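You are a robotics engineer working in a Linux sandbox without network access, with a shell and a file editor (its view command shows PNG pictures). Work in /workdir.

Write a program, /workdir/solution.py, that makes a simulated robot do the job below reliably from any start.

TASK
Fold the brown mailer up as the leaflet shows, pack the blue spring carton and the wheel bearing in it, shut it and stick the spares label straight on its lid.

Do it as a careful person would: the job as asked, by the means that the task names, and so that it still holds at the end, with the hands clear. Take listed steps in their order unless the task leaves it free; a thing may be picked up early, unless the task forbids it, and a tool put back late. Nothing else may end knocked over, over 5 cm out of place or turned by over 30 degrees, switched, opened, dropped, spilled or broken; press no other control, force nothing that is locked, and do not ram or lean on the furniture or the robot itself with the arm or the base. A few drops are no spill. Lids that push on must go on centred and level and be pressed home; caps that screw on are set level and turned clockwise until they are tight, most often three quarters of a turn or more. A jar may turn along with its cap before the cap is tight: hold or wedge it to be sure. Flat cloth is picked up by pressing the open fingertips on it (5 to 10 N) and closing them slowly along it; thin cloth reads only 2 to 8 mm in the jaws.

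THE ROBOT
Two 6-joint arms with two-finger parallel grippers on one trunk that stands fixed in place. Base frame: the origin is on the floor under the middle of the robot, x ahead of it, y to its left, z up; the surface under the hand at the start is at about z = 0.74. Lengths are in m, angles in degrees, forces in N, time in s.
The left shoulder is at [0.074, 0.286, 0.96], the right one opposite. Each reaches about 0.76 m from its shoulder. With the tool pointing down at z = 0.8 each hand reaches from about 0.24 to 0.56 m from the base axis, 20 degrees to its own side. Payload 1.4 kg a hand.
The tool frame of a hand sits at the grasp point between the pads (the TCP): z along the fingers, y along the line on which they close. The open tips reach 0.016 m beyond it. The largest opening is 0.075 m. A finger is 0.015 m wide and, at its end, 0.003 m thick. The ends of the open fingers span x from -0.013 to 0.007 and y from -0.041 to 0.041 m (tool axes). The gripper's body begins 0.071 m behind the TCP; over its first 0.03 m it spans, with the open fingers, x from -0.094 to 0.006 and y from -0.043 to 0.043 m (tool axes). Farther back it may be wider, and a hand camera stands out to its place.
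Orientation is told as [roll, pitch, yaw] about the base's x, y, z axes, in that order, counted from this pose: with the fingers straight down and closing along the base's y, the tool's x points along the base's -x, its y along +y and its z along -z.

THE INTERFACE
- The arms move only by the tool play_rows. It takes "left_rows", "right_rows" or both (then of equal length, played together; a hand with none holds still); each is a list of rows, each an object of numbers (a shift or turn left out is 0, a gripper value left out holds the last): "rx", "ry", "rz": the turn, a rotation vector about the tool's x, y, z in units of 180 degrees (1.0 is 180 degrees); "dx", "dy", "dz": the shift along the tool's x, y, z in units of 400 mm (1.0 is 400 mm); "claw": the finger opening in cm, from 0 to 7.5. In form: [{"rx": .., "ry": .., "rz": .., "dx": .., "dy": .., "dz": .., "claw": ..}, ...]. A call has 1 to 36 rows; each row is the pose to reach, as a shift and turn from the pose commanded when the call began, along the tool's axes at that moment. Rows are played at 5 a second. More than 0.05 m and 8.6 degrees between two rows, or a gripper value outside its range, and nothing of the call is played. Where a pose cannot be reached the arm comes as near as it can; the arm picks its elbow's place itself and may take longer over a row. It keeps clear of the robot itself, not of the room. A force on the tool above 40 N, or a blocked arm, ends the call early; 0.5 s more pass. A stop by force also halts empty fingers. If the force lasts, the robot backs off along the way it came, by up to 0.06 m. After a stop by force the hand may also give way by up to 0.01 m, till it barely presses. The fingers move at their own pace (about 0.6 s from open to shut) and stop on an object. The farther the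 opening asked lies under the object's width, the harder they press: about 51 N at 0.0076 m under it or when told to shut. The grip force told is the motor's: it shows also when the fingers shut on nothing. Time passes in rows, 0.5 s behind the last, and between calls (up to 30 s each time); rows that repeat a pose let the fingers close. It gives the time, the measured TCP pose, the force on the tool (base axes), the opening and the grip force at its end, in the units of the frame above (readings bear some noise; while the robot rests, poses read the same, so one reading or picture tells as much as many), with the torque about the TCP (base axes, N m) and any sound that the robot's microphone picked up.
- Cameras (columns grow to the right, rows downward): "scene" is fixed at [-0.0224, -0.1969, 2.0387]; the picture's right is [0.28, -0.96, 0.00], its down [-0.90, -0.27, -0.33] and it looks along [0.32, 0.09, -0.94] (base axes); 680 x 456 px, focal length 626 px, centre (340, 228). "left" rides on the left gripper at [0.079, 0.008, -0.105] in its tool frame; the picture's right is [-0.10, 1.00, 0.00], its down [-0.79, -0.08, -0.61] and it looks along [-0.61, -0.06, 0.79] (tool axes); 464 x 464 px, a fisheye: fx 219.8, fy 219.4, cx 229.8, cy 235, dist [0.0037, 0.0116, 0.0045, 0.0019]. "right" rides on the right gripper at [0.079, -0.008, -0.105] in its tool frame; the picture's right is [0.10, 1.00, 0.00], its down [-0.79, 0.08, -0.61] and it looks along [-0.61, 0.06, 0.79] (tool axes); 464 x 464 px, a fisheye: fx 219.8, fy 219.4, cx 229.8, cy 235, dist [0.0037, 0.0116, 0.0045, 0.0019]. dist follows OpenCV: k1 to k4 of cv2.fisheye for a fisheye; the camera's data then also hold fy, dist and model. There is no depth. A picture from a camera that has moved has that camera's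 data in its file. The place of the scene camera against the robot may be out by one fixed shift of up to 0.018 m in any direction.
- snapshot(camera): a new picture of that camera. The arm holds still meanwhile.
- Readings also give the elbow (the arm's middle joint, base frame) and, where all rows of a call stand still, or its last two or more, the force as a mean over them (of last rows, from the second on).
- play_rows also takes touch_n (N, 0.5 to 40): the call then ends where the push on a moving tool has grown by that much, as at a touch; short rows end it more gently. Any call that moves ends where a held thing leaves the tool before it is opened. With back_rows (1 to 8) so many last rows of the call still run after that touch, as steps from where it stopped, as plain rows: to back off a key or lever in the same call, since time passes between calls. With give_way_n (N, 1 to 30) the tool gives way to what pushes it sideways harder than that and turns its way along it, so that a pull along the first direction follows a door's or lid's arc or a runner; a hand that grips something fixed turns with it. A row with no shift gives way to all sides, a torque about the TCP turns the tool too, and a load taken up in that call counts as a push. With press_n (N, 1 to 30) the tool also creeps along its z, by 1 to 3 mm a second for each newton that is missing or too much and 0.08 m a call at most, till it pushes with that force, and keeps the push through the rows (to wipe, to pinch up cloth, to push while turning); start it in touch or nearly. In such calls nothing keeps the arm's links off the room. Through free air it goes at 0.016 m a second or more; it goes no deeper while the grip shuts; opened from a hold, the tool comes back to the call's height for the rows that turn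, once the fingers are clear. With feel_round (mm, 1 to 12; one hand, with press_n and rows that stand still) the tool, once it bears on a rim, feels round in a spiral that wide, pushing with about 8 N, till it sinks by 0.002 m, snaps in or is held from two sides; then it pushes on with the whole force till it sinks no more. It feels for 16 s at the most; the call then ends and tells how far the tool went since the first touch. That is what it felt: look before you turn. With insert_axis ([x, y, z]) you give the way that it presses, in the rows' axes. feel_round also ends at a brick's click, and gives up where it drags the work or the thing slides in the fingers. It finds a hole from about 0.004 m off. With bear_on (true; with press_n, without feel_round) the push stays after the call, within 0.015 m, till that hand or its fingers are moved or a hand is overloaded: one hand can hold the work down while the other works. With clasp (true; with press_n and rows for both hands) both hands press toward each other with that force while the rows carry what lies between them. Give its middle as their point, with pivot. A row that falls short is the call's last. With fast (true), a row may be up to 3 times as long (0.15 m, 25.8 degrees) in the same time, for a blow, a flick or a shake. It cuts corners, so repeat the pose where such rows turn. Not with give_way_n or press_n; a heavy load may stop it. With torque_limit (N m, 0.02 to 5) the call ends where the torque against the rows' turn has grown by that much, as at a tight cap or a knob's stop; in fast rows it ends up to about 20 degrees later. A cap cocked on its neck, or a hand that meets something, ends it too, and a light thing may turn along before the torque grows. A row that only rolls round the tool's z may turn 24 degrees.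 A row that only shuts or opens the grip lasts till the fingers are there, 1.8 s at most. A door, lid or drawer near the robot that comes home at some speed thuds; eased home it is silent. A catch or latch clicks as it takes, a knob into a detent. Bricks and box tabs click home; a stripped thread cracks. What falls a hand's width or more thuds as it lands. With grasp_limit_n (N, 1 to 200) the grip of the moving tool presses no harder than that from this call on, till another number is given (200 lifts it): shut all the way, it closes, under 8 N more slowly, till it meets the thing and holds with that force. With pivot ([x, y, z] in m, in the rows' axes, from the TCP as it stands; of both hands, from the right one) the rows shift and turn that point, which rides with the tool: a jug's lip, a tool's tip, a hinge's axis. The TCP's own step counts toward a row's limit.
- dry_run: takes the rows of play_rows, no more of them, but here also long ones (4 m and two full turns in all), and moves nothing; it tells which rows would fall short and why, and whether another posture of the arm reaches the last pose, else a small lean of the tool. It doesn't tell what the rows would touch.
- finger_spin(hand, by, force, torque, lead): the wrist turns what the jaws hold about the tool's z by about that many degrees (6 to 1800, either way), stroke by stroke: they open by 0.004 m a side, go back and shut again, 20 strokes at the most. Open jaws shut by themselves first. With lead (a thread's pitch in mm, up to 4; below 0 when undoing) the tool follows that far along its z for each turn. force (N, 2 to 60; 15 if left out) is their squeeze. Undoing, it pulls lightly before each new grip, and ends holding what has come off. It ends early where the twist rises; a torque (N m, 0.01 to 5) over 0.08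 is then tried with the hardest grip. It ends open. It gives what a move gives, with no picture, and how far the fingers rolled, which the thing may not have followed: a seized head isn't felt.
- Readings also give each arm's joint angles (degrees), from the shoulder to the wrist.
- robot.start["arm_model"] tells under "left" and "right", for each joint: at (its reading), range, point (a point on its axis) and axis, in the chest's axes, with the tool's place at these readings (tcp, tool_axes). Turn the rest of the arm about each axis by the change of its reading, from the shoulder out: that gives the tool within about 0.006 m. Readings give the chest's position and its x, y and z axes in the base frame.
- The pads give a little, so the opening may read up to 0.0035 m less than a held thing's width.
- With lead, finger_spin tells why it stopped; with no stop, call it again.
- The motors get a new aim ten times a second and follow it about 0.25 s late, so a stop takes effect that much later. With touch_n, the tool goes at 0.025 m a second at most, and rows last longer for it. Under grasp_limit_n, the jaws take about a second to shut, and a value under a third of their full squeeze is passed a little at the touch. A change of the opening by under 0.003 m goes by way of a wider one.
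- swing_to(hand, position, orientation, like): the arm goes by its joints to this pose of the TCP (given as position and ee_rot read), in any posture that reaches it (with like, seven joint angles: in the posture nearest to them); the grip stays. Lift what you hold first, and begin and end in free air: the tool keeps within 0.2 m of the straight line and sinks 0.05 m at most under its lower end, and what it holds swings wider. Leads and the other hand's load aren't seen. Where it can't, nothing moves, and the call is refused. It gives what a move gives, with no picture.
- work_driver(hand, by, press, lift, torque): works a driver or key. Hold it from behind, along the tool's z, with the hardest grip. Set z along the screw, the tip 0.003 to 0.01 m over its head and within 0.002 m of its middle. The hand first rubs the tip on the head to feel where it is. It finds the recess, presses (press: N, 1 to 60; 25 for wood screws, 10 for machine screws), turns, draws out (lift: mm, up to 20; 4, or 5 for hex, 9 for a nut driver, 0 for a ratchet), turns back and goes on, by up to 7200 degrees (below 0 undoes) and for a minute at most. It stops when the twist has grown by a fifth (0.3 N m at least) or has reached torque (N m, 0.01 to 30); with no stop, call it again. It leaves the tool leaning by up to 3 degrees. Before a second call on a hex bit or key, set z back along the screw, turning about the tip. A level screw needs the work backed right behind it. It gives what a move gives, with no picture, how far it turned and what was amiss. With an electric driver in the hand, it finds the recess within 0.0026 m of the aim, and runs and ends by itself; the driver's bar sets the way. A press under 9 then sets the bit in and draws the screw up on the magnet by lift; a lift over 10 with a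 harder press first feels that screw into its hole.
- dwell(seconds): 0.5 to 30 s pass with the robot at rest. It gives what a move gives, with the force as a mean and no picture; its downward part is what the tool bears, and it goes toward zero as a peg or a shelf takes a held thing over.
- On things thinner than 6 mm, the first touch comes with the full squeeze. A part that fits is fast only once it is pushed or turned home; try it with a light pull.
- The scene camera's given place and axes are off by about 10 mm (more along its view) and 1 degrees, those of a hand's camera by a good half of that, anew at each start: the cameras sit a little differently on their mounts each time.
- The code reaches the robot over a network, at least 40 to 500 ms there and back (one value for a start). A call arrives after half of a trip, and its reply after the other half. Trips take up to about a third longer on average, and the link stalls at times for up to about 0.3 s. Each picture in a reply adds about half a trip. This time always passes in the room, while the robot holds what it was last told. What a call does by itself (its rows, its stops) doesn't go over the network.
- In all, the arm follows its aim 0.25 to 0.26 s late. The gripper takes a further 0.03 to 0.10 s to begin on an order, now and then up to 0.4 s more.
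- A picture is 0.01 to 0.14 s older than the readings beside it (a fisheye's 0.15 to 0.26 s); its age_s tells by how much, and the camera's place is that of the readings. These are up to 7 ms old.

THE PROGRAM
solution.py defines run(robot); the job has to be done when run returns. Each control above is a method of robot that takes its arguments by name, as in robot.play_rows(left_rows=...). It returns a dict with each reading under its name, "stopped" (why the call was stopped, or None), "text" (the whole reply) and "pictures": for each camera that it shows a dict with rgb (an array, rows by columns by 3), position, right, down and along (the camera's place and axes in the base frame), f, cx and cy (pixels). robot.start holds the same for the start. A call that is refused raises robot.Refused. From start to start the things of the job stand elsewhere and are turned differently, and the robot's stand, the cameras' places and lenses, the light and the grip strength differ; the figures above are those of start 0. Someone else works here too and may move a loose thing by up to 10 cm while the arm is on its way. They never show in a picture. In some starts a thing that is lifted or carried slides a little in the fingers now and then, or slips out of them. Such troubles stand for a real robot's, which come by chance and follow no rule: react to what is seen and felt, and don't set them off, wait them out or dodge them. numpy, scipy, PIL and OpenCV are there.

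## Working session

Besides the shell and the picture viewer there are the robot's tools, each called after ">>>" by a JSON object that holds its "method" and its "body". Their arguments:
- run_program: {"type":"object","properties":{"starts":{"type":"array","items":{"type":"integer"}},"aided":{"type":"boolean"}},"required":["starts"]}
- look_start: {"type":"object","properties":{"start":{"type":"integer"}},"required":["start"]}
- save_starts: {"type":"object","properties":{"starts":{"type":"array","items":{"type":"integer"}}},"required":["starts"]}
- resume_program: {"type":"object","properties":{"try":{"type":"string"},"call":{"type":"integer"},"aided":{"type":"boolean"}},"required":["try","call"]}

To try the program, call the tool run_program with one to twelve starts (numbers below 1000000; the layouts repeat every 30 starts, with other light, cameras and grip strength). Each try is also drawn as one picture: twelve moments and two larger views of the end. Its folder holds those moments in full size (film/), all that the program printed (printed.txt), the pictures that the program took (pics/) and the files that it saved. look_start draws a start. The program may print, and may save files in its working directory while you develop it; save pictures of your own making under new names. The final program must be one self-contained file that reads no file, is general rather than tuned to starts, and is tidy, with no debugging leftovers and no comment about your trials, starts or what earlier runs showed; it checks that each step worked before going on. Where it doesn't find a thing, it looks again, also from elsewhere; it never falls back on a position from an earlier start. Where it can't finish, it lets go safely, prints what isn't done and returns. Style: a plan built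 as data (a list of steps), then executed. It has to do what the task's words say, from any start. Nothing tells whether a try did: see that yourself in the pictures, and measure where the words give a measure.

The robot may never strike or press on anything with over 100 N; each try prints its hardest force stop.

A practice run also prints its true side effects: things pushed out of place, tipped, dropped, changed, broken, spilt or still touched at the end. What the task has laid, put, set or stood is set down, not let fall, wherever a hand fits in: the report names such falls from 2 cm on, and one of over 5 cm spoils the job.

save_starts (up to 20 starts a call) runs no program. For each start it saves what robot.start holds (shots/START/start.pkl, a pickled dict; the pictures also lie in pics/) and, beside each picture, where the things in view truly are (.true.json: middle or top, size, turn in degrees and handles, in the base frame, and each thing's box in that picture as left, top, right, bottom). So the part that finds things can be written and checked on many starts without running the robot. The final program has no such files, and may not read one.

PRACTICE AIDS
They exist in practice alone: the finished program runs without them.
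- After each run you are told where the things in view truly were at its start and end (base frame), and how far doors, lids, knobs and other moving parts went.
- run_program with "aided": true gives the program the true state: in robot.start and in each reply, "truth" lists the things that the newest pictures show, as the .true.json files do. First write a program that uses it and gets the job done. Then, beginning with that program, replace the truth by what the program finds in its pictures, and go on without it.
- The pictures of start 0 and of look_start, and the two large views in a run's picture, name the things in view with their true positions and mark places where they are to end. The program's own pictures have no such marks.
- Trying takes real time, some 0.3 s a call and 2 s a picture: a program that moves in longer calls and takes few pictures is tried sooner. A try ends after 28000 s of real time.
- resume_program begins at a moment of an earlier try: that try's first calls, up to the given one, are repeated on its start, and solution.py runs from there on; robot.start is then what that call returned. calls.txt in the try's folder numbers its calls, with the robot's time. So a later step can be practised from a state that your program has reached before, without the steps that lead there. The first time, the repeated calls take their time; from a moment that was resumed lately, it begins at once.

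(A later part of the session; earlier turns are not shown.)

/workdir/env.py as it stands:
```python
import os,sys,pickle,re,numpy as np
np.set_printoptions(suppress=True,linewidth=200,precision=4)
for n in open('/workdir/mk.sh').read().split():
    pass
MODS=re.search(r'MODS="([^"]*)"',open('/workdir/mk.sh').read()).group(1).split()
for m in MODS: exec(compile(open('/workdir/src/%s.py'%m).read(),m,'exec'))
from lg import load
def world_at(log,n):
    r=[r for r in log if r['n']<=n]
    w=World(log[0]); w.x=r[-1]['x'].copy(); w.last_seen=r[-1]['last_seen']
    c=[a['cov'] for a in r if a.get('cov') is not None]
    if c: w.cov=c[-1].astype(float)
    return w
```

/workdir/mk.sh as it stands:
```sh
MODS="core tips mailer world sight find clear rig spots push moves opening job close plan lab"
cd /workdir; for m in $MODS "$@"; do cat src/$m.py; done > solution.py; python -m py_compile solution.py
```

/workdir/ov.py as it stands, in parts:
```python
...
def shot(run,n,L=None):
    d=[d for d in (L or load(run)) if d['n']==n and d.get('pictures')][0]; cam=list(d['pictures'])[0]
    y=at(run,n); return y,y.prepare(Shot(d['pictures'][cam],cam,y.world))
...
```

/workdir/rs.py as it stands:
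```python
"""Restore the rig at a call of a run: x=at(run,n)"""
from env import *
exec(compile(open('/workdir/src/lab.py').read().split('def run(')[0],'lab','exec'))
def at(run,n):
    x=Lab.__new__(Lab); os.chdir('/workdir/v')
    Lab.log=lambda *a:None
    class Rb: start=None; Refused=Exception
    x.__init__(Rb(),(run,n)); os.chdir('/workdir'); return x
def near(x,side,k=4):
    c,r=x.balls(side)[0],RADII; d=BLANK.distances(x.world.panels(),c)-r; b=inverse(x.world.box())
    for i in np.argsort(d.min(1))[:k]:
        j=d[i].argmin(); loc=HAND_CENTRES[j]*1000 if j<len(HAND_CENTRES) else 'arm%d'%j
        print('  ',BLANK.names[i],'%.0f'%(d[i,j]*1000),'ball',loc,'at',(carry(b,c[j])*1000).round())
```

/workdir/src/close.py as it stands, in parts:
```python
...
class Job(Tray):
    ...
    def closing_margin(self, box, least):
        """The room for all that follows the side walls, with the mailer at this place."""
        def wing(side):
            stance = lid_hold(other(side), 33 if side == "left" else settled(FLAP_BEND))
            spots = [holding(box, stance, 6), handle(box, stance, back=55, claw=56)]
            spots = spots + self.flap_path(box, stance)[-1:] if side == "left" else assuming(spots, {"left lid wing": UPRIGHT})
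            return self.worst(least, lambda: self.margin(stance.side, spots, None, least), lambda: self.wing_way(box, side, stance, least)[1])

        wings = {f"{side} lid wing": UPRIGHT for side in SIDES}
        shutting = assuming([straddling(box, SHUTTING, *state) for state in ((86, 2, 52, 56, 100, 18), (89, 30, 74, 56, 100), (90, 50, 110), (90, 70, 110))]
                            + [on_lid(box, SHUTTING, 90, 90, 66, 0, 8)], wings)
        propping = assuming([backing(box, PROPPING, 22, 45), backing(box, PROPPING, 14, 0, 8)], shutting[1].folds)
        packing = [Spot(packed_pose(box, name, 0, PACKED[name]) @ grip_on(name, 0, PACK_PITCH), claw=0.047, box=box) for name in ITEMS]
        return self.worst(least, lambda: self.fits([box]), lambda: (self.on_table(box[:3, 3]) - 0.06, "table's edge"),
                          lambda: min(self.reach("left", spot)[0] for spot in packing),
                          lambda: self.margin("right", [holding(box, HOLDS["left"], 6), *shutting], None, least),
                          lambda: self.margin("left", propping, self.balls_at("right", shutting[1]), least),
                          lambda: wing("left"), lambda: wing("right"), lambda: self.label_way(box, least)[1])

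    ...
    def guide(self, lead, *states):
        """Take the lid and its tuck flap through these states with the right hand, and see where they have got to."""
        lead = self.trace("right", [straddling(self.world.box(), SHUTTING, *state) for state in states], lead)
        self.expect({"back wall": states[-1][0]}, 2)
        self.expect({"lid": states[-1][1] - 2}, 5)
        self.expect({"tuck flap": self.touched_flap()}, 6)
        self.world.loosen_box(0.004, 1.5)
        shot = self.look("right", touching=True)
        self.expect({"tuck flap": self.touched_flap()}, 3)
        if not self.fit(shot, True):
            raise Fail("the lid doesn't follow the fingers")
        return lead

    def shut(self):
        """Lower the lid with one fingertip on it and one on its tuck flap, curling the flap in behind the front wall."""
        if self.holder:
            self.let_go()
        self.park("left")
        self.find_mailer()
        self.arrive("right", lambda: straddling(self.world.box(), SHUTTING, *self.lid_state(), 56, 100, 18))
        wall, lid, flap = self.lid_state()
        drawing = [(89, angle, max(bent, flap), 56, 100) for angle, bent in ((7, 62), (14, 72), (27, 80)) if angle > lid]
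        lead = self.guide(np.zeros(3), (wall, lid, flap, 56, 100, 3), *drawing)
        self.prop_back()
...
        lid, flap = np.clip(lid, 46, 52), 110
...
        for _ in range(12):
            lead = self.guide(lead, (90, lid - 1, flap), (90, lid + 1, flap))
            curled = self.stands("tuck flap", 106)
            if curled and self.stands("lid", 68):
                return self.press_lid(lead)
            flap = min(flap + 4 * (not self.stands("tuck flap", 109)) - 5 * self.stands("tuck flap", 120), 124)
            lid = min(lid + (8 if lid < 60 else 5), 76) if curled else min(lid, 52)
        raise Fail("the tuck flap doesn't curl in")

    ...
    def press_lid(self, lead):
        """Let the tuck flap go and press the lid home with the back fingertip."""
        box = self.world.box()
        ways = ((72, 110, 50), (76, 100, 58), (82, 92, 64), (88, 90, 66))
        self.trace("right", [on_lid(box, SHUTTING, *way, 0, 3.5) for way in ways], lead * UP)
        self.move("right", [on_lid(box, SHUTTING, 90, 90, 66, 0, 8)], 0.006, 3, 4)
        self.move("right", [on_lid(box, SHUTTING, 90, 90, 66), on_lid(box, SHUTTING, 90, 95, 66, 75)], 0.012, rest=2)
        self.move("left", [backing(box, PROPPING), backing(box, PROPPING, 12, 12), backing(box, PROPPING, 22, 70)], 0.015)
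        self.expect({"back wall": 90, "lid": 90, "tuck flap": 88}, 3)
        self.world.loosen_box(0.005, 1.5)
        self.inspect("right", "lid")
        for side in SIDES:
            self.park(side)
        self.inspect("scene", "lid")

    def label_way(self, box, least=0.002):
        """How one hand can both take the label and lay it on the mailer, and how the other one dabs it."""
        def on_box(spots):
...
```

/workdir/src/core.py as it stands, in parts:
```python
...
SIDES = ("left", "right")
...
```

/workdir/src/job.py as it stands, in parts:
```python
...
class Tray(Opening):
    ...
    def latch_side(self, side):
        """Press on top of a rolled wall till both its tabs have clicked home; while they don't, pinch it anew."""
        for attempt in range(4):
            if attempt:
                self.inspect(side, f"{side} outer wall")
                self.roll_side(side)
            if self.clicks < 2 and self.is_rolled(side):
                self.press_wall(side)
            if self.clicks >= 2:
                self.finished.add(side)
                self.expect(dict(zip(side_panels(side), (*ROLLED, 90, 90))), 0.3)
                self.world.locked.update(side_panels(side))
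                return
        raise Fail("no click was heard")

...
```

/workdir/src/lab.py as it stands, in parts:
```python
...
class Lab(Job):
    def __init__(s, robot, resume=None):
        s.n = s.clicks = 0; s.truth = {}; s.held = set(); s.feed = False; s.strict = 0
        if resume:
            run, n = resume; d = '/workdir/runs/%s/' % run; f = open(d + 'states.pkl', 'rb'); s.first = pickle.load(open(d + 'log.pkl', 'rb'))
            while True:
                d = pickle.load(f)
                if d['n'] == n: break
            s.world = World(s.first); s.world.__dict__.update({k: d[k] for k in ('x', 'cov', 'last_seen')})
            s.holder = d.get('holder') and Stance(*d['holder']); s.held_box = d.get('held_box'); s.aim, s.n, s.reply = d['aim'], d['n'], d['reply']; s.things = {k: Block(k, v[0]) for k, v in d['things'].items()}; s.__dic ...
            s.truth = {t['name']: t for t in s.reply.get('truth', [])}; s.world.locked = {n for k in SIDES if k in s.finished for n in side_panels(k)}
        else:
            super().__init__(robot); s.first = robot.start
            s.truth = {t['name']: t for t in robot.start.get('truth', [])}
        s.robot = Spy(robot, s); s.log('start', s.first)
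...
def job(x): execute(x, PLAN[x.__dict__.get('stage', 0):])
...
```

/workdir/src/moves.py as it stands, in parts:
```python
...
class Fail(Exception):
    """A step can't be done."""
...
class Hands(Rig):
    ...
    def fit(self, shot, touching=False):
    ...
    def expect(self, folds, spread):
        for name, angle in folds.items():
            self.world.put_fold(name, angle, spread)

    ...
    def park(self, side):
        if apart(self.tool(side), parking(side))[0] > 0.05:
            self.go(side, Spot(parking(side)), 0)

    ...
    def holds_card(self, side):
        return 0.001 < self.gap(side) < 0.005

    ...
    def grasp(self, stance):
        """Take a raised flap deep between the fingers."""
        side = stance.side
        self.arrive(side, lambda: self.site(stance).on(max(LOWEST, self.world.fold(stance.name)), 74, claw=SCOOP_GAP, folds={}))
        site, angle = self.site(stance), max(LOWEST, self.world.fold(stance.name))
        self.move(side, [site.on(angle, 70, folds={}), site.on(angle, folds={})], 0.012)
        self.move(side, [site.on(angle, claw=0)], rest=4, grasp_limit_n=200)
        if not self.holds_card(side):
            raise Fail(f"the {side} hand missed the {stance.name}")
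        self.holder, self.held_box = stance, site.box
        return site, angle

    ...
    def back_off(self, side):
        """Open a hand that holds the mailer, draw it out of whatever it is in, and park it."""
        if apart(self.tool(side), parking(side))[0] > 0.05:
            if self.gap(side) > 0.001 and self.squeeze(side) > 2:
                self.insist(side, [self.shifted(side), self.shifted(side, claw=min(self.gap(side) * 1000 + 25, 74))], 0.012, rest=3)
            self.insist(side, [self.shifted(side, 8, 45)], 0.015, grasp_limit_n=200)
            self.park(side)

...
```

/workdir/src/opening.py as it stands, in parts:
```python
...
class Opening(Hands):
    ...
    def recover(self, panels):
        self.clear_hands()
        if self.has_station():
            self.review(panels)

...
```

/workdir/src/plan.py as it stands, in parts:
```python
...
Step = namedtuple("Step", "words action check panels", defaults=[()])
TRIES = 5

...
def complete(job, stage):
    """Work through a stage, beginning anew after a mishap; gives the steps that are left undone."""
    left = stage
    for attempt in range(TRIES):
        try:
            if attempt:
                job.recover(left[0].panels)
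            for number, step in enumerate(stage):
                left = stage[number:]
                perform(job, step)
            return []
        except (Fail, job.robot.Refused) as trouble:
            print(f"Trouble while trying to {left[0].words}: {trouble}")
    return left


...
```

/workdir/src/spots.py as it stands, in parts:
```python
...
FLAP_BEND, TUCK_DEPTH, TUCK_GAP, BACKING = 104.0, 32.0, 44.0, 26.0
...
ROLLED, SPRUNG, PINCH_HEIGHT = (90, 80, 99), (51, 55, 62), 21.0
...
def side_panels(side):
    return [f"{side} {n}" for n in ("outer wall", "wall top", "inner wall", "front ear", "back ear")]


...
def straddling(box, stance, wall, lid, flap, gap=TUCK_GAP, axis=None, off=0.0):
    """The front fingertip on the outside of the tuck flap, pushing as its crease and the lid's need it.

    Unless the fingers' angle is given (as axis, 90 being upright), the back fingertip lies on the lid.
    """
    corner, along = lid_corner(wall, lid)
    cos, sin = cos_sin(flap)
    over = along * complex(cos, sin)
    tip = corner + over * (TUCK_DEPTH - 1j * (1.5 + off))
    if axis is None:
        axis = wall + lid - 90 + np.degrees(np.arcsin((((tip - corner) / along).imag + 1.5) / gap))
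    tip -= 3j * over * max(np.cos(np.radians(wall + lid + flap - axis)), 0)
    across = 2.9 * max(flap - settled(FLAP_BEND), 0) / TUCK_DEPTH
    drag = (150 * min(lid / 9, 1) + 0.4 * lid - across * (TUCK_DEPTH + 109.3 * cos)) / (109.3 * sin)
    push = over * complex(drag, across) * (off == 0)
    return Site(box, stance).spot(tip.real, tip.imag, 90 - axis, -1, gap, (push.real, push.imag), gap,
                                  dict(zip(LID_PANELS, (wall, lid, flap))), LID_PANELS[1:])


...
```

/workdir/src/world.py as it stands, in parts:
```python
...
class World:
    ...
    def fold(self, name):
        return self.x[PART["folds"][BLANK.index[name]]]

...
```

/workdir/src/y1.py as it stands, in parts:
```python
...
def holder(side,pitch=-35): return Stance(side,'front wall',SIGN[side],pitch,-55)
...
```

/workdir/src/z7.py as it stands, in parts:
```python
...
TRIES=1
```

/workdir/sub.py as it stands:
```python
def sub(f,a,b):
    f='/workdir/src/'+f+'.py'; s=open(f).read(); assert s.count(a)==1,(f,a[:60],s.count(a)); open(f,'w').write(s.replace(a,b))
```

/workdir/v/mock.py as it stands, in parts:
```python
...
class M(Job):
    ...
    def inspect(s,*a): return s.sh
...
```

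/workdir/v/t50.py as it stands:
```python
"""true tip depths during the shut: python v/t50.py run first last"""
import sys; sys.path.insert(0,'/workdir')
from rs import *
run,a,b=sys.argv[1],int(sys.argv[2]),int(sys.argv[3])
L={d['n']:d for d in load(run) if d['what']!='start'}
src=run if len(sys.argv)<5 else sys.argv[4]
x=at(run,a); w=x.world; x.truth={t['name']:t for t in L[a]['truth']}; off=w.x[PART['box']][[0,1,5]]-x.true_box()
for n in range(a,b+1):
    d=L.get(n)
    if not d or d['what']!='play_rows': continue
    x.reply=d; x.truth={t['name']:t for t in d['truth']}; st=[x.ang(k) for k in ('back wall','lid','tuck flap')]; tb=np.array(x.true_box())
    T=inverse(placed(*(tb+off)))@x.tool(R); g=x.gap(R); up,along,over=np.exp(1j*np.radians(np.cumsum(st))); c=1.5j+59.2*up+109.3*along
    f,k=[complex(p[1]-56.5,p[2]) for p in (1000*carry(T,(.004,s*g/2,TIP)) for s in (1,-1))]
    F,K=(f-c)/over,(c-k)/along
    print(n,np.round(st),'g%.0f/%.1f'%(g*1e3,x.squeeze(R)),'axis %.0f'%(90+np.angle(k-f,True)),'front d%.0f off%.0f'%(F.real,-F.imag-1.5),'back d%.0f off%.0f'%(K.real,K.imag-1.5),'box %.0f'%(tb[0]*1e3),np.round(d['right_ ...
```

>>> {"method": "resume_program", "body": {"try": "052_start2", "call": 408, "aided": true}}

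```text
start 2: the program ran to its end; ended at 979 s after 51 calls; force stops 0; side effects: none; picture: runs/055_start2/film.png
truly, at the start (base frame, m): brown mailer middle [0.482, -0.135, 0.741], turned -109.0 degrees; blue spring carton middle [0.406, 0.163, 0.749], turned -151.0 degrees; brown mailer inside top [0.486, -0.136, 0.743], turned -109.0 degrees; wheel bearing middle [0.571, 0.121, 0.748], turned -164.0 degrees; spares label middle [0.584, -0.396, 0.815], turned -110.0 degrees; brown mailer right front ear middle [0.365, -0.216, 0.741], turned to -0.0 degrees (shut 90.0, open 0.0); brown mailer right wall top middle [0.432, -0.282, 0.741], turned to 0.0 degrees (shut 90.0, open 0.0); brown mailer right outer wall middle [0.442, -0.251, 0.741], turned to -0.0 degrees (shut 90.0, open 0.0); brown mailer right inner wall middle [0.421, -0.313, 0.741], turned to 0.0 degrees (shut 90.0, open 0.0); brown mailer front wall middle [0.401, -0.107, 0.741], turned to 0.0 degrees (shut 90.0, open 0.0); brown mailer right back ear middle [0.525, -0.271, 0.741], turned to 0.0 degrees (shut 90.0, open 0.0); brown mailer back wall middle [0.564, -0.163, 0.741], turned to -0.0 degrees (shut 90.0, open 0.0); brown mailer left front ear middle [0.44, 0.001, 0.741], turned to -0.0 degrees (shut 90.0, open 0.0); brown mailer right lid wing middle [0.611, -0.288, 0.741], turned to 0.0 degrees (shut 90.0, open 0.0); brown mailer left outer wall middle [0.522, -0.018, 0.741], turned to -0.0 degrees (shut 90.0, open 0.0); label feeder middle [0.62, -0.409, 0.777], turned -110.0 degrees
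truly, at the end (base frame, m): spares label middle [0.584, -0.396, 0.815], turned -110.0 degrees; label feeder middle [0.62, -0.409, 0.777], turned -110.0 degrees; brown mailer left wall top middle [0.431, 0.128, 0.801], turned to 80.9 degrees (shut 90.0, open 0.0); brown mailer left outer wall middle [0.431, 0.131, 0.771], turned to 89.6 degrees (shut 90.0, open 0.0); brown mailer left lid wing middle [0.432, 0.119, 0.777], turned to 91.4 degrees (shut 90.0, open 0.0)
truly, parts that move: brown mailer right front ear turns from 90 (shut) to 0 (open) degrees: -0 at the start, -0 to 89.5 on the way, 89.5 at the end; brown mailer right wall top turns from 90 (shut) to 0 (open) degrees: 0 at the start, 0 to 80.2 on the way, 80.2 at the end; brown mailer right outer wall turns from 90 (shut) to 0 (open) degrees: -0 at the start, -0 to 89.6 on the way, 89.6 at the end; brown mailer right inner wall turns from 90 (shut) to 0 (open) degrees: 0 at the start, 0 to 99 on the way, 99 at the end; brown mailer front wall turns from 90 (shut) to 0 (open) degrees: 0 at the start, 0 to 86.1 on the way, 86.1 at the end; brown mailer right back ear turns from 90 (shut) to 0 (open) degrees: 0 at the start, 0 to 89.5 on the way, 89.5 at the end; brown mailer back wall turns from 90 (shut) to 0 (open) degrees: -0 at the start, -0 to 91.3 on the way, 91.3 at the end; brown mailer left front ear turns from 90 (shut) to 0 (open) degrees: -0 at the start, -0 to 89.5 on the way, 89.5 at the end
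```

```bash
cd /workdir && grep -v "trace\|prop_b" runs/055_start2/notes.txt | cut -c1-150; python v/t50.py 055_start2 409 452 2>&1 | grep -v "g56/0.[0-9] axis [0-9]* front d.. off[0-9][0-9]" | tail -26
```

```text
408 ## t897 shut the lid
410 look s 132 0.99 2 dbox -15 -3 -0.2 tf-6
412 look r 59 0.95 2 [1 -2 0] dbox -15 -3 -0.2 tf-7
417 look r 34 0.68 6 LOST [0 0 0] dbox -15 -3 0.0 l+8 tf-8
419 look l 43 0.98 5 [-1 -3 0] dbox -16 -5 -0.2 tf-8
426 look r 38 0.88 4 [-1 -1 0] dbox -16 -5 -0.0
429 look r 50 0.96 2 [0 0 1] dbox -15 -6 -0.1
432 look r 65 0.97 1 [0 0 0] dbox -15 -6 -0.1
435 look r 62 0.95 1 [1 1 0] dbox -16 -5 -0.5
438 look r 62 0.97 2 [-1 0 0] dbox -16 -6 -0.5
441 look r 55 0.98 1 [0 1 0] dbox -16 -6 -0.3
444 look r 60 0.98 1 [0 0 0] dbox -16 -6 -0.3
447 look r 57 0.98 1 [0 0 0] dbox -16 -6 -0.2
452 press_l R[5 -47 58]g66/0F[-1 2 7] l=91 tf=88
453 press_l R[1 -46 133]g66/0F[-1 2 -1]
454 press_l L[8 140 68]g74/0F[1 0 -1]
455 look r 80 0.99 2 [2 4 -1] dbox -18 -3 -0.1
458 look s 133 0.99 5
459 look s 128 0.99 0
459 end l=89 tf=87 rlw=93
459 label None
418 [91. 17. 90.] g56/0.1 axis 100 front d40 off1 back d6 off15 box 441 [-0. -0.  2.]
420 [91. 17. 90.] g56/0.1 axis 100 front d39 off1 back d6 off15 box 441 [-0. -1.  3.]
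421 [91. 17. 90.] g56/0.1 axis 100 front d39 off1 back d6 off15 box 441 [1. 1. 3.]
422 [91. 17. 90.] g56/0.1 axis 100 front d39 off1 back d6 off15 box 441 [ 1. -0.  3.]
423 [91. 17. 90.] g56/0.1 axis 100 front d39 off1 back d6 off15 box 441 [1. 0. 3.]
424 [91. 17. 90.] g56/0.0 axis 100 front d39 off1 back d6 off15 box 441 [ 2. -1.  3.]
425 [91. 29. 96.] g56/0.3 axis 100 front d49 off1 back d23 off3 box 441 [0. 1. 2.]
427 [91. 34. 96.] g44/1.3 axis 98 front d39 off1 back d22 off-1 box 441 [-3. -1.  4.]
428 [ 91.  40. 101.] g44/1.2 axis 98 front d36 off0 back d29 off-1 box 441 [-2.  0.  4.]
430 [ 91.  43. 117.] g44/1.2 axis 94 front d35 off-1 back d44 off0 box 441 [-3. -1.  3.]
431 [ 91.  45. 118.] g44/1.4 axis 95 front d35 off-1 back d45 off0 box 441 [-1.  1.  3.]
433 [ 91.  47. 116.] g44/0.8 axis 104 front d38 off0 back d39 off-0 box 441 [1. 2. 3.]
434 [ 91.  48. 115.] g44/0.7 axis 106 front d38 off0 back d39 off-0 box 441 [-1.  0.  2.]
436 [ 91.  54. 115.] g44/1.5 axis 112 front d38 off1 back d39 off0 box 441 [-1.  2.  2.]
437 [ 91.  57. 116.] g44/2.0 axis 114 front d38 off1 back d40 off-0 box 441 [-1. -0.  2.]
439 [ 91.  60. 116.] g44/1.9 axis 117 front d38 off1 back d40 off-0 box 441 [-1.  0.  2.]
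440 [ 91.  62. 116.] g44/2.1 axis 119 front d38 off1 back d40 off-0 box 441 [-2.  0.  3.]
442 [ 91.  64. 116.] g44/1.1 axis 122 front d38 off1 back d39 off0 box 441 [-1. -0.  2.]
443 [ 91.  65. 116.] g44/0.4 axis 124 front d38 off1 back d38 off0 box 441 [-2. -0.  3.]
445 [ 91.  67. 116.] g44/1.2 axis 126 front d38 off1 back d38 off-0 box 441 [-3. -1.  2.]
446 [ 91.  69. 116.] g44/1.3 axis 128 front d38 off1 back d38 off-0 box 441 [-1. -0.  2.]
448 [91. 78. 98.] g50/0.8 axis 109 front d23 off9 back d37 off-1 box 441 [-1.  0.  4.]
449 [91. 81. 96.] g58/0.5 axis 98 front d13 off17 back d39 off-0 box 440 [-0.  1.  1.]
450 [91. 83. 95.] g64/0.1 axis 90 front d4 off22 back d41 off-0 box 440 [-1. -0.  3.]
451 [91. 89. 90.] g66/0.0 axis 88 front d-5 off23 back d42 off1 box 440 [-1. -1.  1.]
452 [91. 91. 88.] g66/0.5 axis 89 front d-4 off25 back d40 off-1 box 439 [2. 1. 7.]
```

```bash
cd /workdir && python - <<'E'
from sub import sub
sub('close','''        lead = self.guide(lead, (90, max(lid, 40), 84 if drawing else flap, 56, 100))
        lid, flap = np.clip(lid, 46, 52), 110
        lead = self.guide(lead, *((90, lid, bent) for bent in ((86, 97) if drawing else (68, 82, 97))))
''','''        lid = np.clip(lid, 46, 52)
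        lead = self.guide(lead, *([(90, 38, 88)] if drawing else [(90, lid, max(flap, bent)) for bent in (60, 74, 86)]))
        lead, flap = self.guide(lead, (90, lid, 97)), 110
''')
sub('close','''        if not self.fit(shot, True):
''','''        self.fit(shot, True)
        if shot.fit.share < 0.6:
''')
sub('spots','''    tip = corner + over * (TUCK_DEPTH - 1j * (1.5 + off))
''','''    depth = TUCK_DEPTH - 6 * (axis is not None)
    tip = corner + over * (depth - 1j * (1.5 + off))
''')
sub('spots','0) / TUCK_DEPTH\n','0) / depth\n')
sub('spots','across * (TUCK_DEPTH + 109.3 * cos)','across * (depth + 109.3 * cos)')
sub('close','(89, 30, 74, 56, 100), (90, 50, 110), (90, 70, 110))]','(89, 27, 80, 56, 100), (90, 38, 88), (90, 70, 110))]')
E
grep -n "no click" runs/052_start4/notes.txt | head -3; awk '/no click/{f=1} f' runs/052_start4/notes.txt | cut -c1-170 | head -60
```

```text
295:267 ## t634 Trouble while trying to click the right wall's tabs home: no click was heard
337:300 ## t709 Trouble while trying to click the right wall's tabs home: no click was heard
267 ## t634 Trouble while trying to click the right wall's tabs home: no click was heard
268 back_of R[100 -32 120]g0/42F[-2 2 -1]
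270 back_of L[-35 27 190]g2/54F[0 0 2]
271 back_of L[-37 27 186]g27/1F[0 0 0] tf=30
272 back_of L[-58 -3 214]g27/0F[1 0 0] l=2 tf=25 riw=99 box 434 168 -86
274 look s 200 0.97 10 dbox -20 2 0.7 tf+19
274 see carton s NO
274 see bearing s [-25. 5.]
274 see feeder s [-7. 4.] 1
274 see leaflet s (0.73 0.07 -4)
274 ## t648 click the right wall's tabs home
276 look l 146 0.97 2 [1 0 1] dbox -20 2 0.9 tf+19 rwt+10 riw-9
277 seize L[-34 33 201]g50/1F[0 -1 3] tf=32 riw=108 tilt9
278 seize L[-35 28 188]g0/39F[0 0 0] bw=89 tf=24
278 ## t658 Trouble while trying to click the right wall's tabs home: the left hand missed the tuck flap
279 back_of L[-56 -4 216]g0/39F[-1 -3 -2] riw=99
281 look s 181 0.97 1 dbox -20 3 0.7 tf+19
281 see carton s NO
281 see bearing s [-25. 5.]
281 see feeder s [-8. 5.] -1
281 see leaflet s (0.73 0.07 -4)
281 ## t664 click the right wall's tabs home
283 look l 186 0.96 13 [-1 0 0] dbox -20 2 0.8 rwt+10 riw-9
283 ## t669 Trouble while trying to click the right wall's tabs home: the mailer has moved
284 back_of L[-60 -28 257]g50/0F[0 0 -1] row=89
286 look s 183 0.98 0 dbox -20 2 0.7
286 see carton s NO
286 see bearing s [-25. 5.]
286 see feeder s [-7. 5.] -0
286 see leaflet s (0.73 0.07 -4)
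286 ## t674 click the right wall's tabs home
288 look l 138 0.93 3 [-1 0 0] dbox -20 2 0.6 rwt+10 riw-9
289 seize L[-38 45 195]g50/0F[0 -1 1] riw=108
290 seize L[-38 46 195]g2/54F[0 0 1] tf=22
291 take_ha L[-38 45 192]g2/54F[0 -3 5]
292 hold_do L[-38 41 188]g2/54F[0 1 7] tf=43
293 look s 98 0.96 0 dbox -19 3 0.8 rwt+10 riw-8
295 look r 199 0.99 6 [2 0 0] dbox -19 4 1.1 rwt+10 riw-8
296 latch_s R[72 -4 75]g0/42F[1 -1 2]
297 latch_s R[74 -8 55]g0/42F[2 -2 8]
299 latch_s R[75 -8 53]g0/42F[0 0 10] riw=106
300 latch_s R[71 -4 87]g0/42F[-1 0 0]
300 ## t709 Trouble while trying to click the right wall's tabs home: no click was heard
301 back_of R[98 -30 119]g0/41F[-3 4 -3]
303 back_of L[-36 40 190]g2/53F[0 -1 1] bw=88
304 back_of L[-37 40 187]g27/1F[0 -1 0] tf=29
305 back_of L[-60 11 217]g27/0F[0 1 0] tf=25 riw=99 box 427 172 -82
307 look s 209 0.97 6 dbox -21 2 0.7 tf+18
307 see carton s NO
307 see bearing s [-25. 5.]
307 see feeder s [-7. 4.] 0
307 see leaflet s (0.73 0.07 -4)
307 ## t723 click the right wall's tabs home
309 look l 152 0.83 3 [0 0 0] dbox -21 3 0.8 tf+18 rwt+10 riw-7
310 seize L[-34 45 203]g51/1F[1 -1 3] tf=32 riw=106 tilt9
311 seize L[-36 39 194]g0/41F[0 -1 1] bw=82 l=-0 tf=24 rfe=88 rwt=79 riw=64
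311 ## t733 Trouble while trying to click the right wall's tabs home: the left hand missed the tuck flap
312 back_of L[-59 10 223]g0/41F[1 1 -1]
313 ## t739 Not done: click the right wall's tabs home; bring the left side within reach; fold the left front ear in; fold the left back ear in; crease the left side; rol
314 look s 184 0.89 2 dbox -20 3 0.8 tf+18
```

```bash
cd /workdir && awk '$1>=427' runs/052_start14/notes.txt | grep -v "trace\|prop_b" | cut -c1-150 | head -60; sed -n '/def shapes/,/^def /p' src/spots.py; sed -n '/def find_mailer/,/def review/p' src/opening.py
```

```text
427 press_l L[9 139 63]g74/0F[1 5 -1] liw=99
428 look r 43 0.57 1 LOST [0 0 0] dbox -9 8 1.4 l+41 tf+34 rlw-6
431 look s 120 0.99 0 dbox -14 9 1.8
431 ## t894 shut the lid
432 look s 118 0.99 0 dbox -14 9 1.7
434 look r 91 0.99 2 [0 0 0] dbox -13 9 1.8 rlw-6
439 look r 91 0.99 3 [0 -6 0] dbox -11 8 1.5 rlw-6
441 look l 42 0.98 2 [2 0 0] dbox -11 9 1.6 rlw-6
448 look r 71 0.99 6 [-1 0 0] dbox -12 8 1.6 rlw-6
451 look r 69 0.99 32 [0 -3 0] dbox -10 8 1.5 rlw-6
454 look r 49 0.84 29 [-1 5 0] dbox -16 7 1.3 fw-16 bw-6 l+7 tf+39 rlw-6
458 look r 33 0.77 9 [1 -6 0] dbox -10 8 1.1 fw-17 tf+46 rlw-6
459 press_l R[3 -54 79]g60/1F[1 -2 1] l=77 tf=62
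460 press_l R[4 -56 67]g60/0F[2 -2 7] l=84 tf=44
461 press_l R[4 -56 66]g60/0F[1 -1 10] tf=40
462 press_l R[2 -57 127]g60/0F[0 1 -1] l=52 tf=54
463 press_l L[10 139 63]g74/0F[1 0 0]
464 look r 41 0.52 5 LOST [0 0 0] dbox -10 8 0.9 fw-17 l+38 tf+34 rlw-6
467 look s 115 0.97 0 dbox -9 9 1.5
467 ## t956 Trouble while trying to shut the lid: it didn't take
468 look s 124 0.98 1 dbox -12 8 1.3
468 see feeder s [0. 3.] 2
468 see leaflet s (0.66 -0.17 17)
468 ## t956 shut the lid
469 look s 119 0.99 0 dbox -13 8 1.3
471 look r 94 0.99 2 [0 0 0] dbox -12 8 1.7 rlw-6
476 look r 90 0.99 5 [1 -5 0] dbox -11 8 1.3 rlw-6
478 look l 41 0.95 1 [1 1 0] dbox -12 8 1.4 rlw-6
485 look r 71 0.99 8 [-1 0 0] dbox -12 8 1.7 rlw-6
488 look r 71 0.99 31 [-1 -2 0] dbox -11 7 1.3 rlw-6
491 look r 57 0.85 48 [-5 -1 0] dbox -9 2 1.4 rlw-6
494 look r 50 0.89 35 [-3 1 0] dbox -15 6 1.1 fw-16 bw-6 l+6 tf+41 rlw-6
498 look r 31 0.78 9 [1 -5 0] dbox -10 8 1.3 fw-17 tf+52 rlw-6
499 press_l R[4 -53 78]g60/0F[1 -1 1] l=77 tf=60
500 press_l R[3 -55 67]g60/0F[1 -1 8] l=85 tf=43
501 press_l R[4 -56 66]g60/0F[2 -1 10] tf=40
502 press_l R[2 -57 126]g60/0F[0 1 -1] l=52 tf=54
502 TIGHT l -8 leaflet press_lid
503 press_l L[10 138 64]g74/0F[-1 -5 -1]
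504 look r 41 0.55 6 LOST [0 0 0] dbox -11 8 1.1 fw-17 l+38 tf+34 rlw-6
507 look s 110 0.95 1 dbox -8 10 1.8
507 ## t1021 shut the lid
508 look s 110 0.96 0 dbox -8 10 1.8
510 look r 90 0.98 2 [0 0 0] dbox -8 10 1.7 fw-6 bw+6 l-6 rlw-6
515 look r 99 0.99 14 [-1 -4 0] dbox -9 8 1.5 rlw-6
517 look l 40 0.93 7 [-1 4 0] dbox -12 8 1.4 rlw-6
524 look r 69 0.99 8 [-1 0 0] dbox -12 7 1.6 rlw-6
527 look r 70 0.97 30 [1 -1 0] dbox -11 8 1.7 rlw-6
530 look r 49 0.89 30 [-5 2 0] dbox -16 7 1.0 fw-16 bw-5 l+6 tf+39 rlw-6
534 look r 33 0.73 9 [2 -6 0] dbox -11 10 1.2 fw-17 tf+47 rlw-6
535 press_l R[4 -54 78]g61/0F[0 -2 1] l=77 tf=61
536 press_l R[3 -56 67]g61/0F[1 0 8] l=84 tf=45
537 press_l R[4 -56 65]g61/0F[2 -2 11] tf=39
538 press_l R[2 -56 126]g60/0F[0 1 -1] l=52 tf=54
538 TIGHT l -6 leaflet press_lid
539 press_l L[9 139 61]g74/0F[0 1 0]
540 look r 39 0.53 6 LOST [0 0 0] dbox -11 10 1.1 fw-17 l+38 tf+34 rlw-6
543 look s 126 0.96 5 dbox -11 10 1.7
543 ## t1082 Trouble while trying to shut the lid: it didn't take
544 look s 120 0.98 1 dbox -13 9 1.6
def shapes(name):
    """The angles at which a panel may be found; for a side wall, those of all its three parts."""
    if not name.endswith("outer wall"):
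        ajar = [{"lid": angle, "tuck flap": 48} for angle in range(21, 71, 7) if name == "lid"]
        return [{name: angle} for angle in range(0, 106, 7)] + ajar
    straight = [(angle, 0, 0) for angle in range(0, 60, 7)]
    return [dict(zip(side_panels(name.split()[0]), shape)) for shape in (*straight, (48, 30, 15), SPRUNG, ROLLED)]


def astride(box, stance, back=0.0, press=0.0, claw=None):
    def find_mailer(self, *cameras):
        """Look with one camera after another till one shows the mailer, and search for it unless a hand has it."""
        if not any(self.look(camera).found for camera in (*cameras, "scene")) and not self.holder:
            self.search_mailer()

    def survey(self):
        """Fit the arms and the cameras to each other by views of the blank, then find everything else."""
        shots = []
        for side in SIDES:
            self.world.see_fingertips(Shot(self.robot.start["pictures"][side], side, self.world))
            self.park(side)
        self.search_mailer()
        for side in SIDES:
            x, y, _ = carry(self.world.box(), BALANCE)
            for ahead, *rest in ((0, 0.94, -25, -8), (0.02, 0.89, 20, -20, -20)):
                self.go(side, lookout(side, np.clip(x + ahead, 0.34, 0.45), np.clip(0.125 - SIGN[side] * y, 0, 0.3), *rest), 3)
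                shots.append(self.look(side))
            self.park(side)
        shots = [self.look("scene"), self.shoot("left"), self.shoot("right"), *shots]
        for shot in shots:
            shot.pose = self.world.camera(shot)
            shot.balance(self.whites[shot.camera])
        for name in REGIONS:
            self.search(name, shots)
        self.map_table(shots)
        self.station = need(self.choose([placed(*p) for p in STATIONS], self.station_margin, 0.0125), "there is no room to fold")

    def has_station(self):
        return self.station is not None

    def is_finished(self, part):
        return part in self.finished

    def is_at(self, place):
        return place in self.places and np.less(apart(self.world.box(), self.places[place]), (0.025, 9)).all()

    def clear_hands(self):
        """Put a carried item back, let go of the mailer and park the hands."""
        if self.load:
            with suppress(Fail):
                self.put(self.load.origin)
        if self.load:
            below = self.tool("left") @ inverse(self.load.grip)
            self.set_down(frame(turn(UP, heading(below)), (*below[:2, 3], self.load.origin[2, 3])))
        for side in SIDES[::-1] if self.holder and self.holder.side == "left" else SIDES:
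            self.back_off(side)
        self.holder = None

    def recover(self, panels):
        self.clear_hands()
        if self.has_station():
            self.review(panels)

    def review(self, panels):
```

```bash
cd /workdir && awk '$1>=570' runs/052_start14/notes.txt | grep -v "trace\|prop_b" | cut -c1-150 | sed -n 1,40p
```

```text
571 look r 41 0.77 6 [9 -4 0] dbox -13 17 0.5 fw-18 tf+50 rlw-6
572 press_l R[4 -54 77]g60/0F[1 -3 1] l=78 tf=59
573 press_l R[3 -55 66]g60/0F[2 0 8] l=85 tf=42
574 press_l R[3 -56 65]g60/0F[1 -2 10] tf=38
575 press_l R[2 -56 124]g61/0F[0 1 -1] l=53 tf=54
575 TIGHT l -5 joint 6 press_lid
576 press_l L[10 136 62]g74/0F[0 -1 -1]
577 look r 35 0.49 7 LOST [0 0 0] dbox -12 17 0.1 fw-18 l+38 tf+34 rlw-6
580 look s 111 0.97 3 dbox -13 9 1.8
580 ## t1144 shut the lid
581 look s 117 0.97 1 dbox -14 9 1.8
583 look r 78 0.90 1 [0 0 0] dbox -14 9 1.7 fw-11 rlw-6
588 look r 94 0.98 29 [-1 -9 1] dbox -7 10 1.6 fw-6 bw+5 l-5 rlw-6
590 look l 40 0.91 8 [1 4 0] dbox -11 10 1.6 fw-4 rlw-6
597 look r 72 0.99 11 [-1 0 0] dbox -10 9 1.5 rlw-6
600 look r 70 0.99 32 [0 -3 0] dbox -9 9 1.4 rlw-6
603 look r 52 0.88 25 [-3 2 0] dbox -14 7 0.9 fw-17 bw-4 l+4 tf+39 rlw-6
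607 look r 38 0.79 5 [-1 -6 0] dbox -9 8 0.8 fw-21 tf+51 rlw-6
608 press_l R[2 -53 76]g61/0F[0 -1 1] l=78 tf=59
609 press_l R[1 -55 66]g60/0F[1 -1 9] l=84 tf=44
610 press_l R[2 -55 65]g61/0F[1 -2 10] tf=40
611 press_l R[1 -54 123]g60/0F[0 0 -1] l=53 tf=54
611 TIGHT l -14 joint 6 press_lid
612 press_l L[8 134 59]g73/0F[0 -1 0]
613 look r 42 0.61 8 LOST [0 0 0] dbox -9 9 1.0 fw-21 l+37 tf+34 rlw-6
616 look s 120 0.98 5 dbox -13 10 1.4
616 ## t1207 Trouble while trying to shut the lid: it didn't take
617 look s 121 0.98 1 dbox -13 10 1.1
617 see feeder s [-0. 3.] 2
617 see leaflet s (0.66 -0.17 16)
617 ## t1207 shut the lid
618 look s 112 0.97 0 dbox -14 10 1.1
620 look r 69 0.85 7 [1 0 0] dbox -14 10 1.4 fw-11 rlw-6
625 look r 96 0.99 23 [-2 -6 0] dbox -9 9 1.5 fw-4 bw+4 l-4 rlw-6
627 look l 40 0.93 4 [1 2 0] dbox -11 9 1.6 rlw-6
634 look r 74 0.99 11 [-1 0 0] dbox -11 8 1.6 rlw-6
637 look r 68 0.97 32 [0 -2 0] dbox -10 9 1.5 rlw-6
640 look r 52 0.91 27 [-3 2 0] dbox -13 6 1.4 fw-16 tf+24 rlw-6
643 look r 55 0.89 38 [-6 -7 0] dbox -10 7 1.0 fw-22 tf+45 rlw-6
647 look r 12 0.31 6 LOST [0 0 0] dbox -21 13 -9.5 fw-22 l-13 tf+57 rlw-6
```

```bash
cd /workdir && awk '$1>=647' runs/052_start14/notes.txt | grep -v "trace\|prop_b" | cut -c1-170 | sed -n 1,22p; python v/t50.py 052_start14 432 458 | tail -14 | cut -c1-100
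```

```text
647 look r 12 0.31 6 LOST [0 0 0] dbox -21 13 -9.5 fw-22 l-13 tf+57 rlw-6
648 press_l R[2 -51 77]g60/1F[0 -2 1] l=78 tf=59
649 press_l R[2 -52 67]g60/0F[1 0 7] l=84 tf=44
650 press_l R[2 -53 65]g60/0F[0 0 10] tf=39
651 press_l R[1 -54 122]g59/0F[0 1 -1] l=53 tf=54
651 TIGHT l -25 joint 6 press_lid
652 press_l L[8 129 62]g74/0F[0 0 -1]
653 look r 72 0.71 2 [50 0 0] dbox -54 64 1.7 fw-22 l+38 tf+34 rlw-6
656 look s 78 0.68 2 dbox -15 7 1.7
656 ## t1273 shut the lid
657 look s 83 0.70 1 dbox -16 7 1.7
659 look r 46 0.51 0 LOST [0 0 0] dbox -16 7 1.6 fw-22 bw-4 tf+32 rlw-5
660 look s 41 0.82 0 dbox -7 14 1.4 fw-20 bw-6 tf+32 rlw-5
665 look r 78 0.91 29 [-3 -23 -1] dbox -16 8 1.2 fw-18 tf+34 rlw-5
667 look l 31 0.78 1 [1 -3 0] dbox -14 10 1.4 fw-20 tf+34 rlw-5
674 look r 58 0.81 16 [-6 -2 1] dbox -9 7 1.8 fw-6 bw+12 l-13 tf+9 rlw-5
677 look r 66 0.97 33 [3 -2 0] dbox -9 10 1.8 bw+4 l-5 rlw-5
680 look r 56 0.93 24 [-1 6 0] dbox -17 7 1.4 fw-17 tf+25 rlw-5
683 look r 52 0.91 33 [-4 -7 0] dbox -9 7 1.5 fw-18 l-5 tf+31 rlw-5
686 look r 32 0.46 1 LOST [0 0 0] dbox -9 7 1.5 fw-18 l-25 tf+44 rlw-5
690 look r 9 0.23 5 LOST [0 0 0] dbox -33 10 -16.3 fw-18 l-13 tf+62 rlw-5
690 TIGHT r -20 joint 4 press_lid
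440 [91. 51. 72.] g57/0.2 axis 98 front d26 off-0 back d30 off15 box 435 [-2. -0.  0.]
442 [91. 51. 72.] g57/0.1 axis 98 front d26 off-0 back d30 off15 box 435 [-2. -0. -1.]
443 [91. 51. 72.] g57/0.8 axis 98 front d26 off-0 back d30 off15 box 435 [-1.  0.  2.]
444 [91. 51. 72.] g57/0.5 axis 98 front d26 off-0 back d30 off15 box 435 [-1. -1.  0.]
445 [91. 51. 72.] g56/0.8 axis 98 front d26 off-0 back d30 off15 box 435 [-2.  0.  1.]
446 [91. 51. 72.] g56/0.3 axis 98 front d25 off-0 back d30 off15 box 435 [-1. -1. -0.]
447 [91. 48. 68.] g56/0.1 axis 98 front d9 off1 back d31 off34 box 436 [-1.  0.  0.]
449 [91. 52. 68.] g44/0.2 axis 92 front d6 off-0 back d31 off21 box 437 [-3. -0.  0.]
450 [91. 63. 68.] g44/1.3 axis 94 front d-4 off-3 back d41 off24 box 437 [-0.  1.  1.]
452 [91. 64. 68.] g45/2.4 axis 94 front d-5 off-4 back d43 off24 box 437 [-5. -1.  3.]
453 [91. 69. 68.] g45/1.7 axis 95 front d-5 off-4 back d45 off21 box 437 [-3.  1.  3.]
455 [91. 75. 68.] g45/1.7 axis 104 front d-5 off-5 back d44 off22 box 437 [-2.  2.  2.]
456 [91. 80. 64.] g45/1.4 axis 112 front d-5 off-4 back d43 off25 box 437 [-4.  0.  2.]
457 [91. 82. 58.] g45/1.2 axis 119 front d-5 off-3 back d40 off27 box 437 [-4.  1.  2.]
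```

```bash
cd /workdir && grep -n "locked" src/{world,sight,moves,opening,job,close}.py; sed -n '/def loosen_folds/,/def moved/p' src/world.py | head -40; sed -n 1,22p src/core.py
```

```text
src/world.py:30:        self.cov, self.locked = np.diag(spread ** 2), set()
src/world.py:62:        """Allow for the lid and the raised panels having bent by about so much, unless they are locked."""
src/world.py:63:        entries = PART["folds"][[name == "lid" or abs(self.fold(name)) > 3 and name not in self.locked for name in BLANK.names]]
src/job.py:276:                self.world.locked.update(side_panels(side))
    def loosen_folds(self, bend):
        """Allow for the lid and the raised panels having bent by about so much, unless they are locked."""
        entries = PART["folds"][[name == "lid" or abs(self.fold(name)) > 3 and name not in self.locked for name in BLANK.names]]
        self.cov[entries, entries] += bend ** 2

    def loosened(self, shift, spin, bend, side=None):
        """A twin that is less sure of the mailer, and of one arm's place in its present posture."""
        twin = copy(self)
        twin.cov = self.cov.copy()
        twin.loosen_box(shift, spin)
        twin.loosen_folds(bend)
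        if side in SIDES:
            twin.cov[PART[side][DRIFT], PART[side][DRIFT]] += np.square(4 * ARM_SPREAD[DRIFT])
        return twin

    def moved(self, box):
from collections import namedtuple
from contextlib import contextmanager, suppress
from copy import copy
from functools import cache
from itertools import chain, cycle, product

import cv2
import numpy as np
from scipy.ndimage import gaussian_filter, grey_closing, map_coordinates
from scipy.spatial import ConvexHull
from scipy.spatial.distance import cdist
from scipy.spatial.transform import Rotation

SIDES = ("left", "right")
SIGN = {"left": -1, "right": 1}
DOWN = np.diag([-1.0, 1.0, -1.0])
UP = np.array([0.0, 0.0, 1.0])
TABLE = 0.74
TIP = 0.016


# ---------------------------------------------------------------- geometry
```

```bash
cd /workdir && python - <<'E'
from sub import sub
sub('job','''                self.expect(dict(zip(side_panels(side), (*ROLLED, 90, 90))), 0.3)
                self.world.locked.update(side_panels(side))
''','''                self.expect({**dict(zip(side_panels(side), (*ROLLED, 90, 90))), "front wall": 87}, 0.7)
                self.world.locked.update(side_panels(side), ["front wall"])
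''')
sub('opening','''            self.back_off(side)
        self.holder = None
''','''            self.back_off(side)
        if self.holder and self.holder.name == "tuck flap":
            self.expect({"tuck flap": min(self.world.fold("tuck flap"), max(self.holder.lag - 12, 33))}, 10)
        self.holder = None
''')
sub('moves','''        if not self.holds_card(side):
            raise Fail(f"the {side} hand missed the tuck flap")
''','''        if not self.holds_card(side):
            self.expect({"tuck flap": 33}, 12)
            raise Fail(f"the {side} hand missed the tuck flap")
''')
sub('plan','''    left = stage
    for attempt in range(TRIES):
        try:
            if attempt:
                job.recover(left[0].panels)
''','''    left, mishaps = stage, []
    while mishaps.count(left[0]) < TRIES and len(mishaps) < 3 * TRIES:
        try:
            if mishaps:
                job.recover(left[0].panels)
''')
sub('plan','''{left[0].words}: {trouble}")
''','''{left[0].words}: {trouble}")
            mishaps.append(left[0])
''')
sub('plan','TRIES = 5','TRIES = 4')
sub('close','''        self.inspect("right", "lid")
        for side in SIDES:
            self.park(side)
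        self.inspect("scene", "lid")
''','''        self.inspect("right", "lid")
        for side in SIDES:
            self.park(side)
        if self.inspect("scene", "lid").fit.share < 0.82:
            self.expect({"lid": 52, "tuck flap": 52}, 10)
            raise Fail("the mailer doesn't look shut")
''')
sub('lab',"s.world.locked = {n for k in SIDES if k in s.finished for n in side_panels(k)}","s.world.locked = {n for k in SIDES if k in s.finished for n in side_panels(k) + ['front wall']}")
E
sh mk.sh && timeout 400 python v/mock.py 1 5 2>&1 | tail -5
```

```text
  File "plan", line 74, in complete
  File "plan", line 60, in perform
  File "close", line 160, in shut
  File "close", line 144, in guide
TypeError: M.look() got an unexpected keyword argument 'touching'
```

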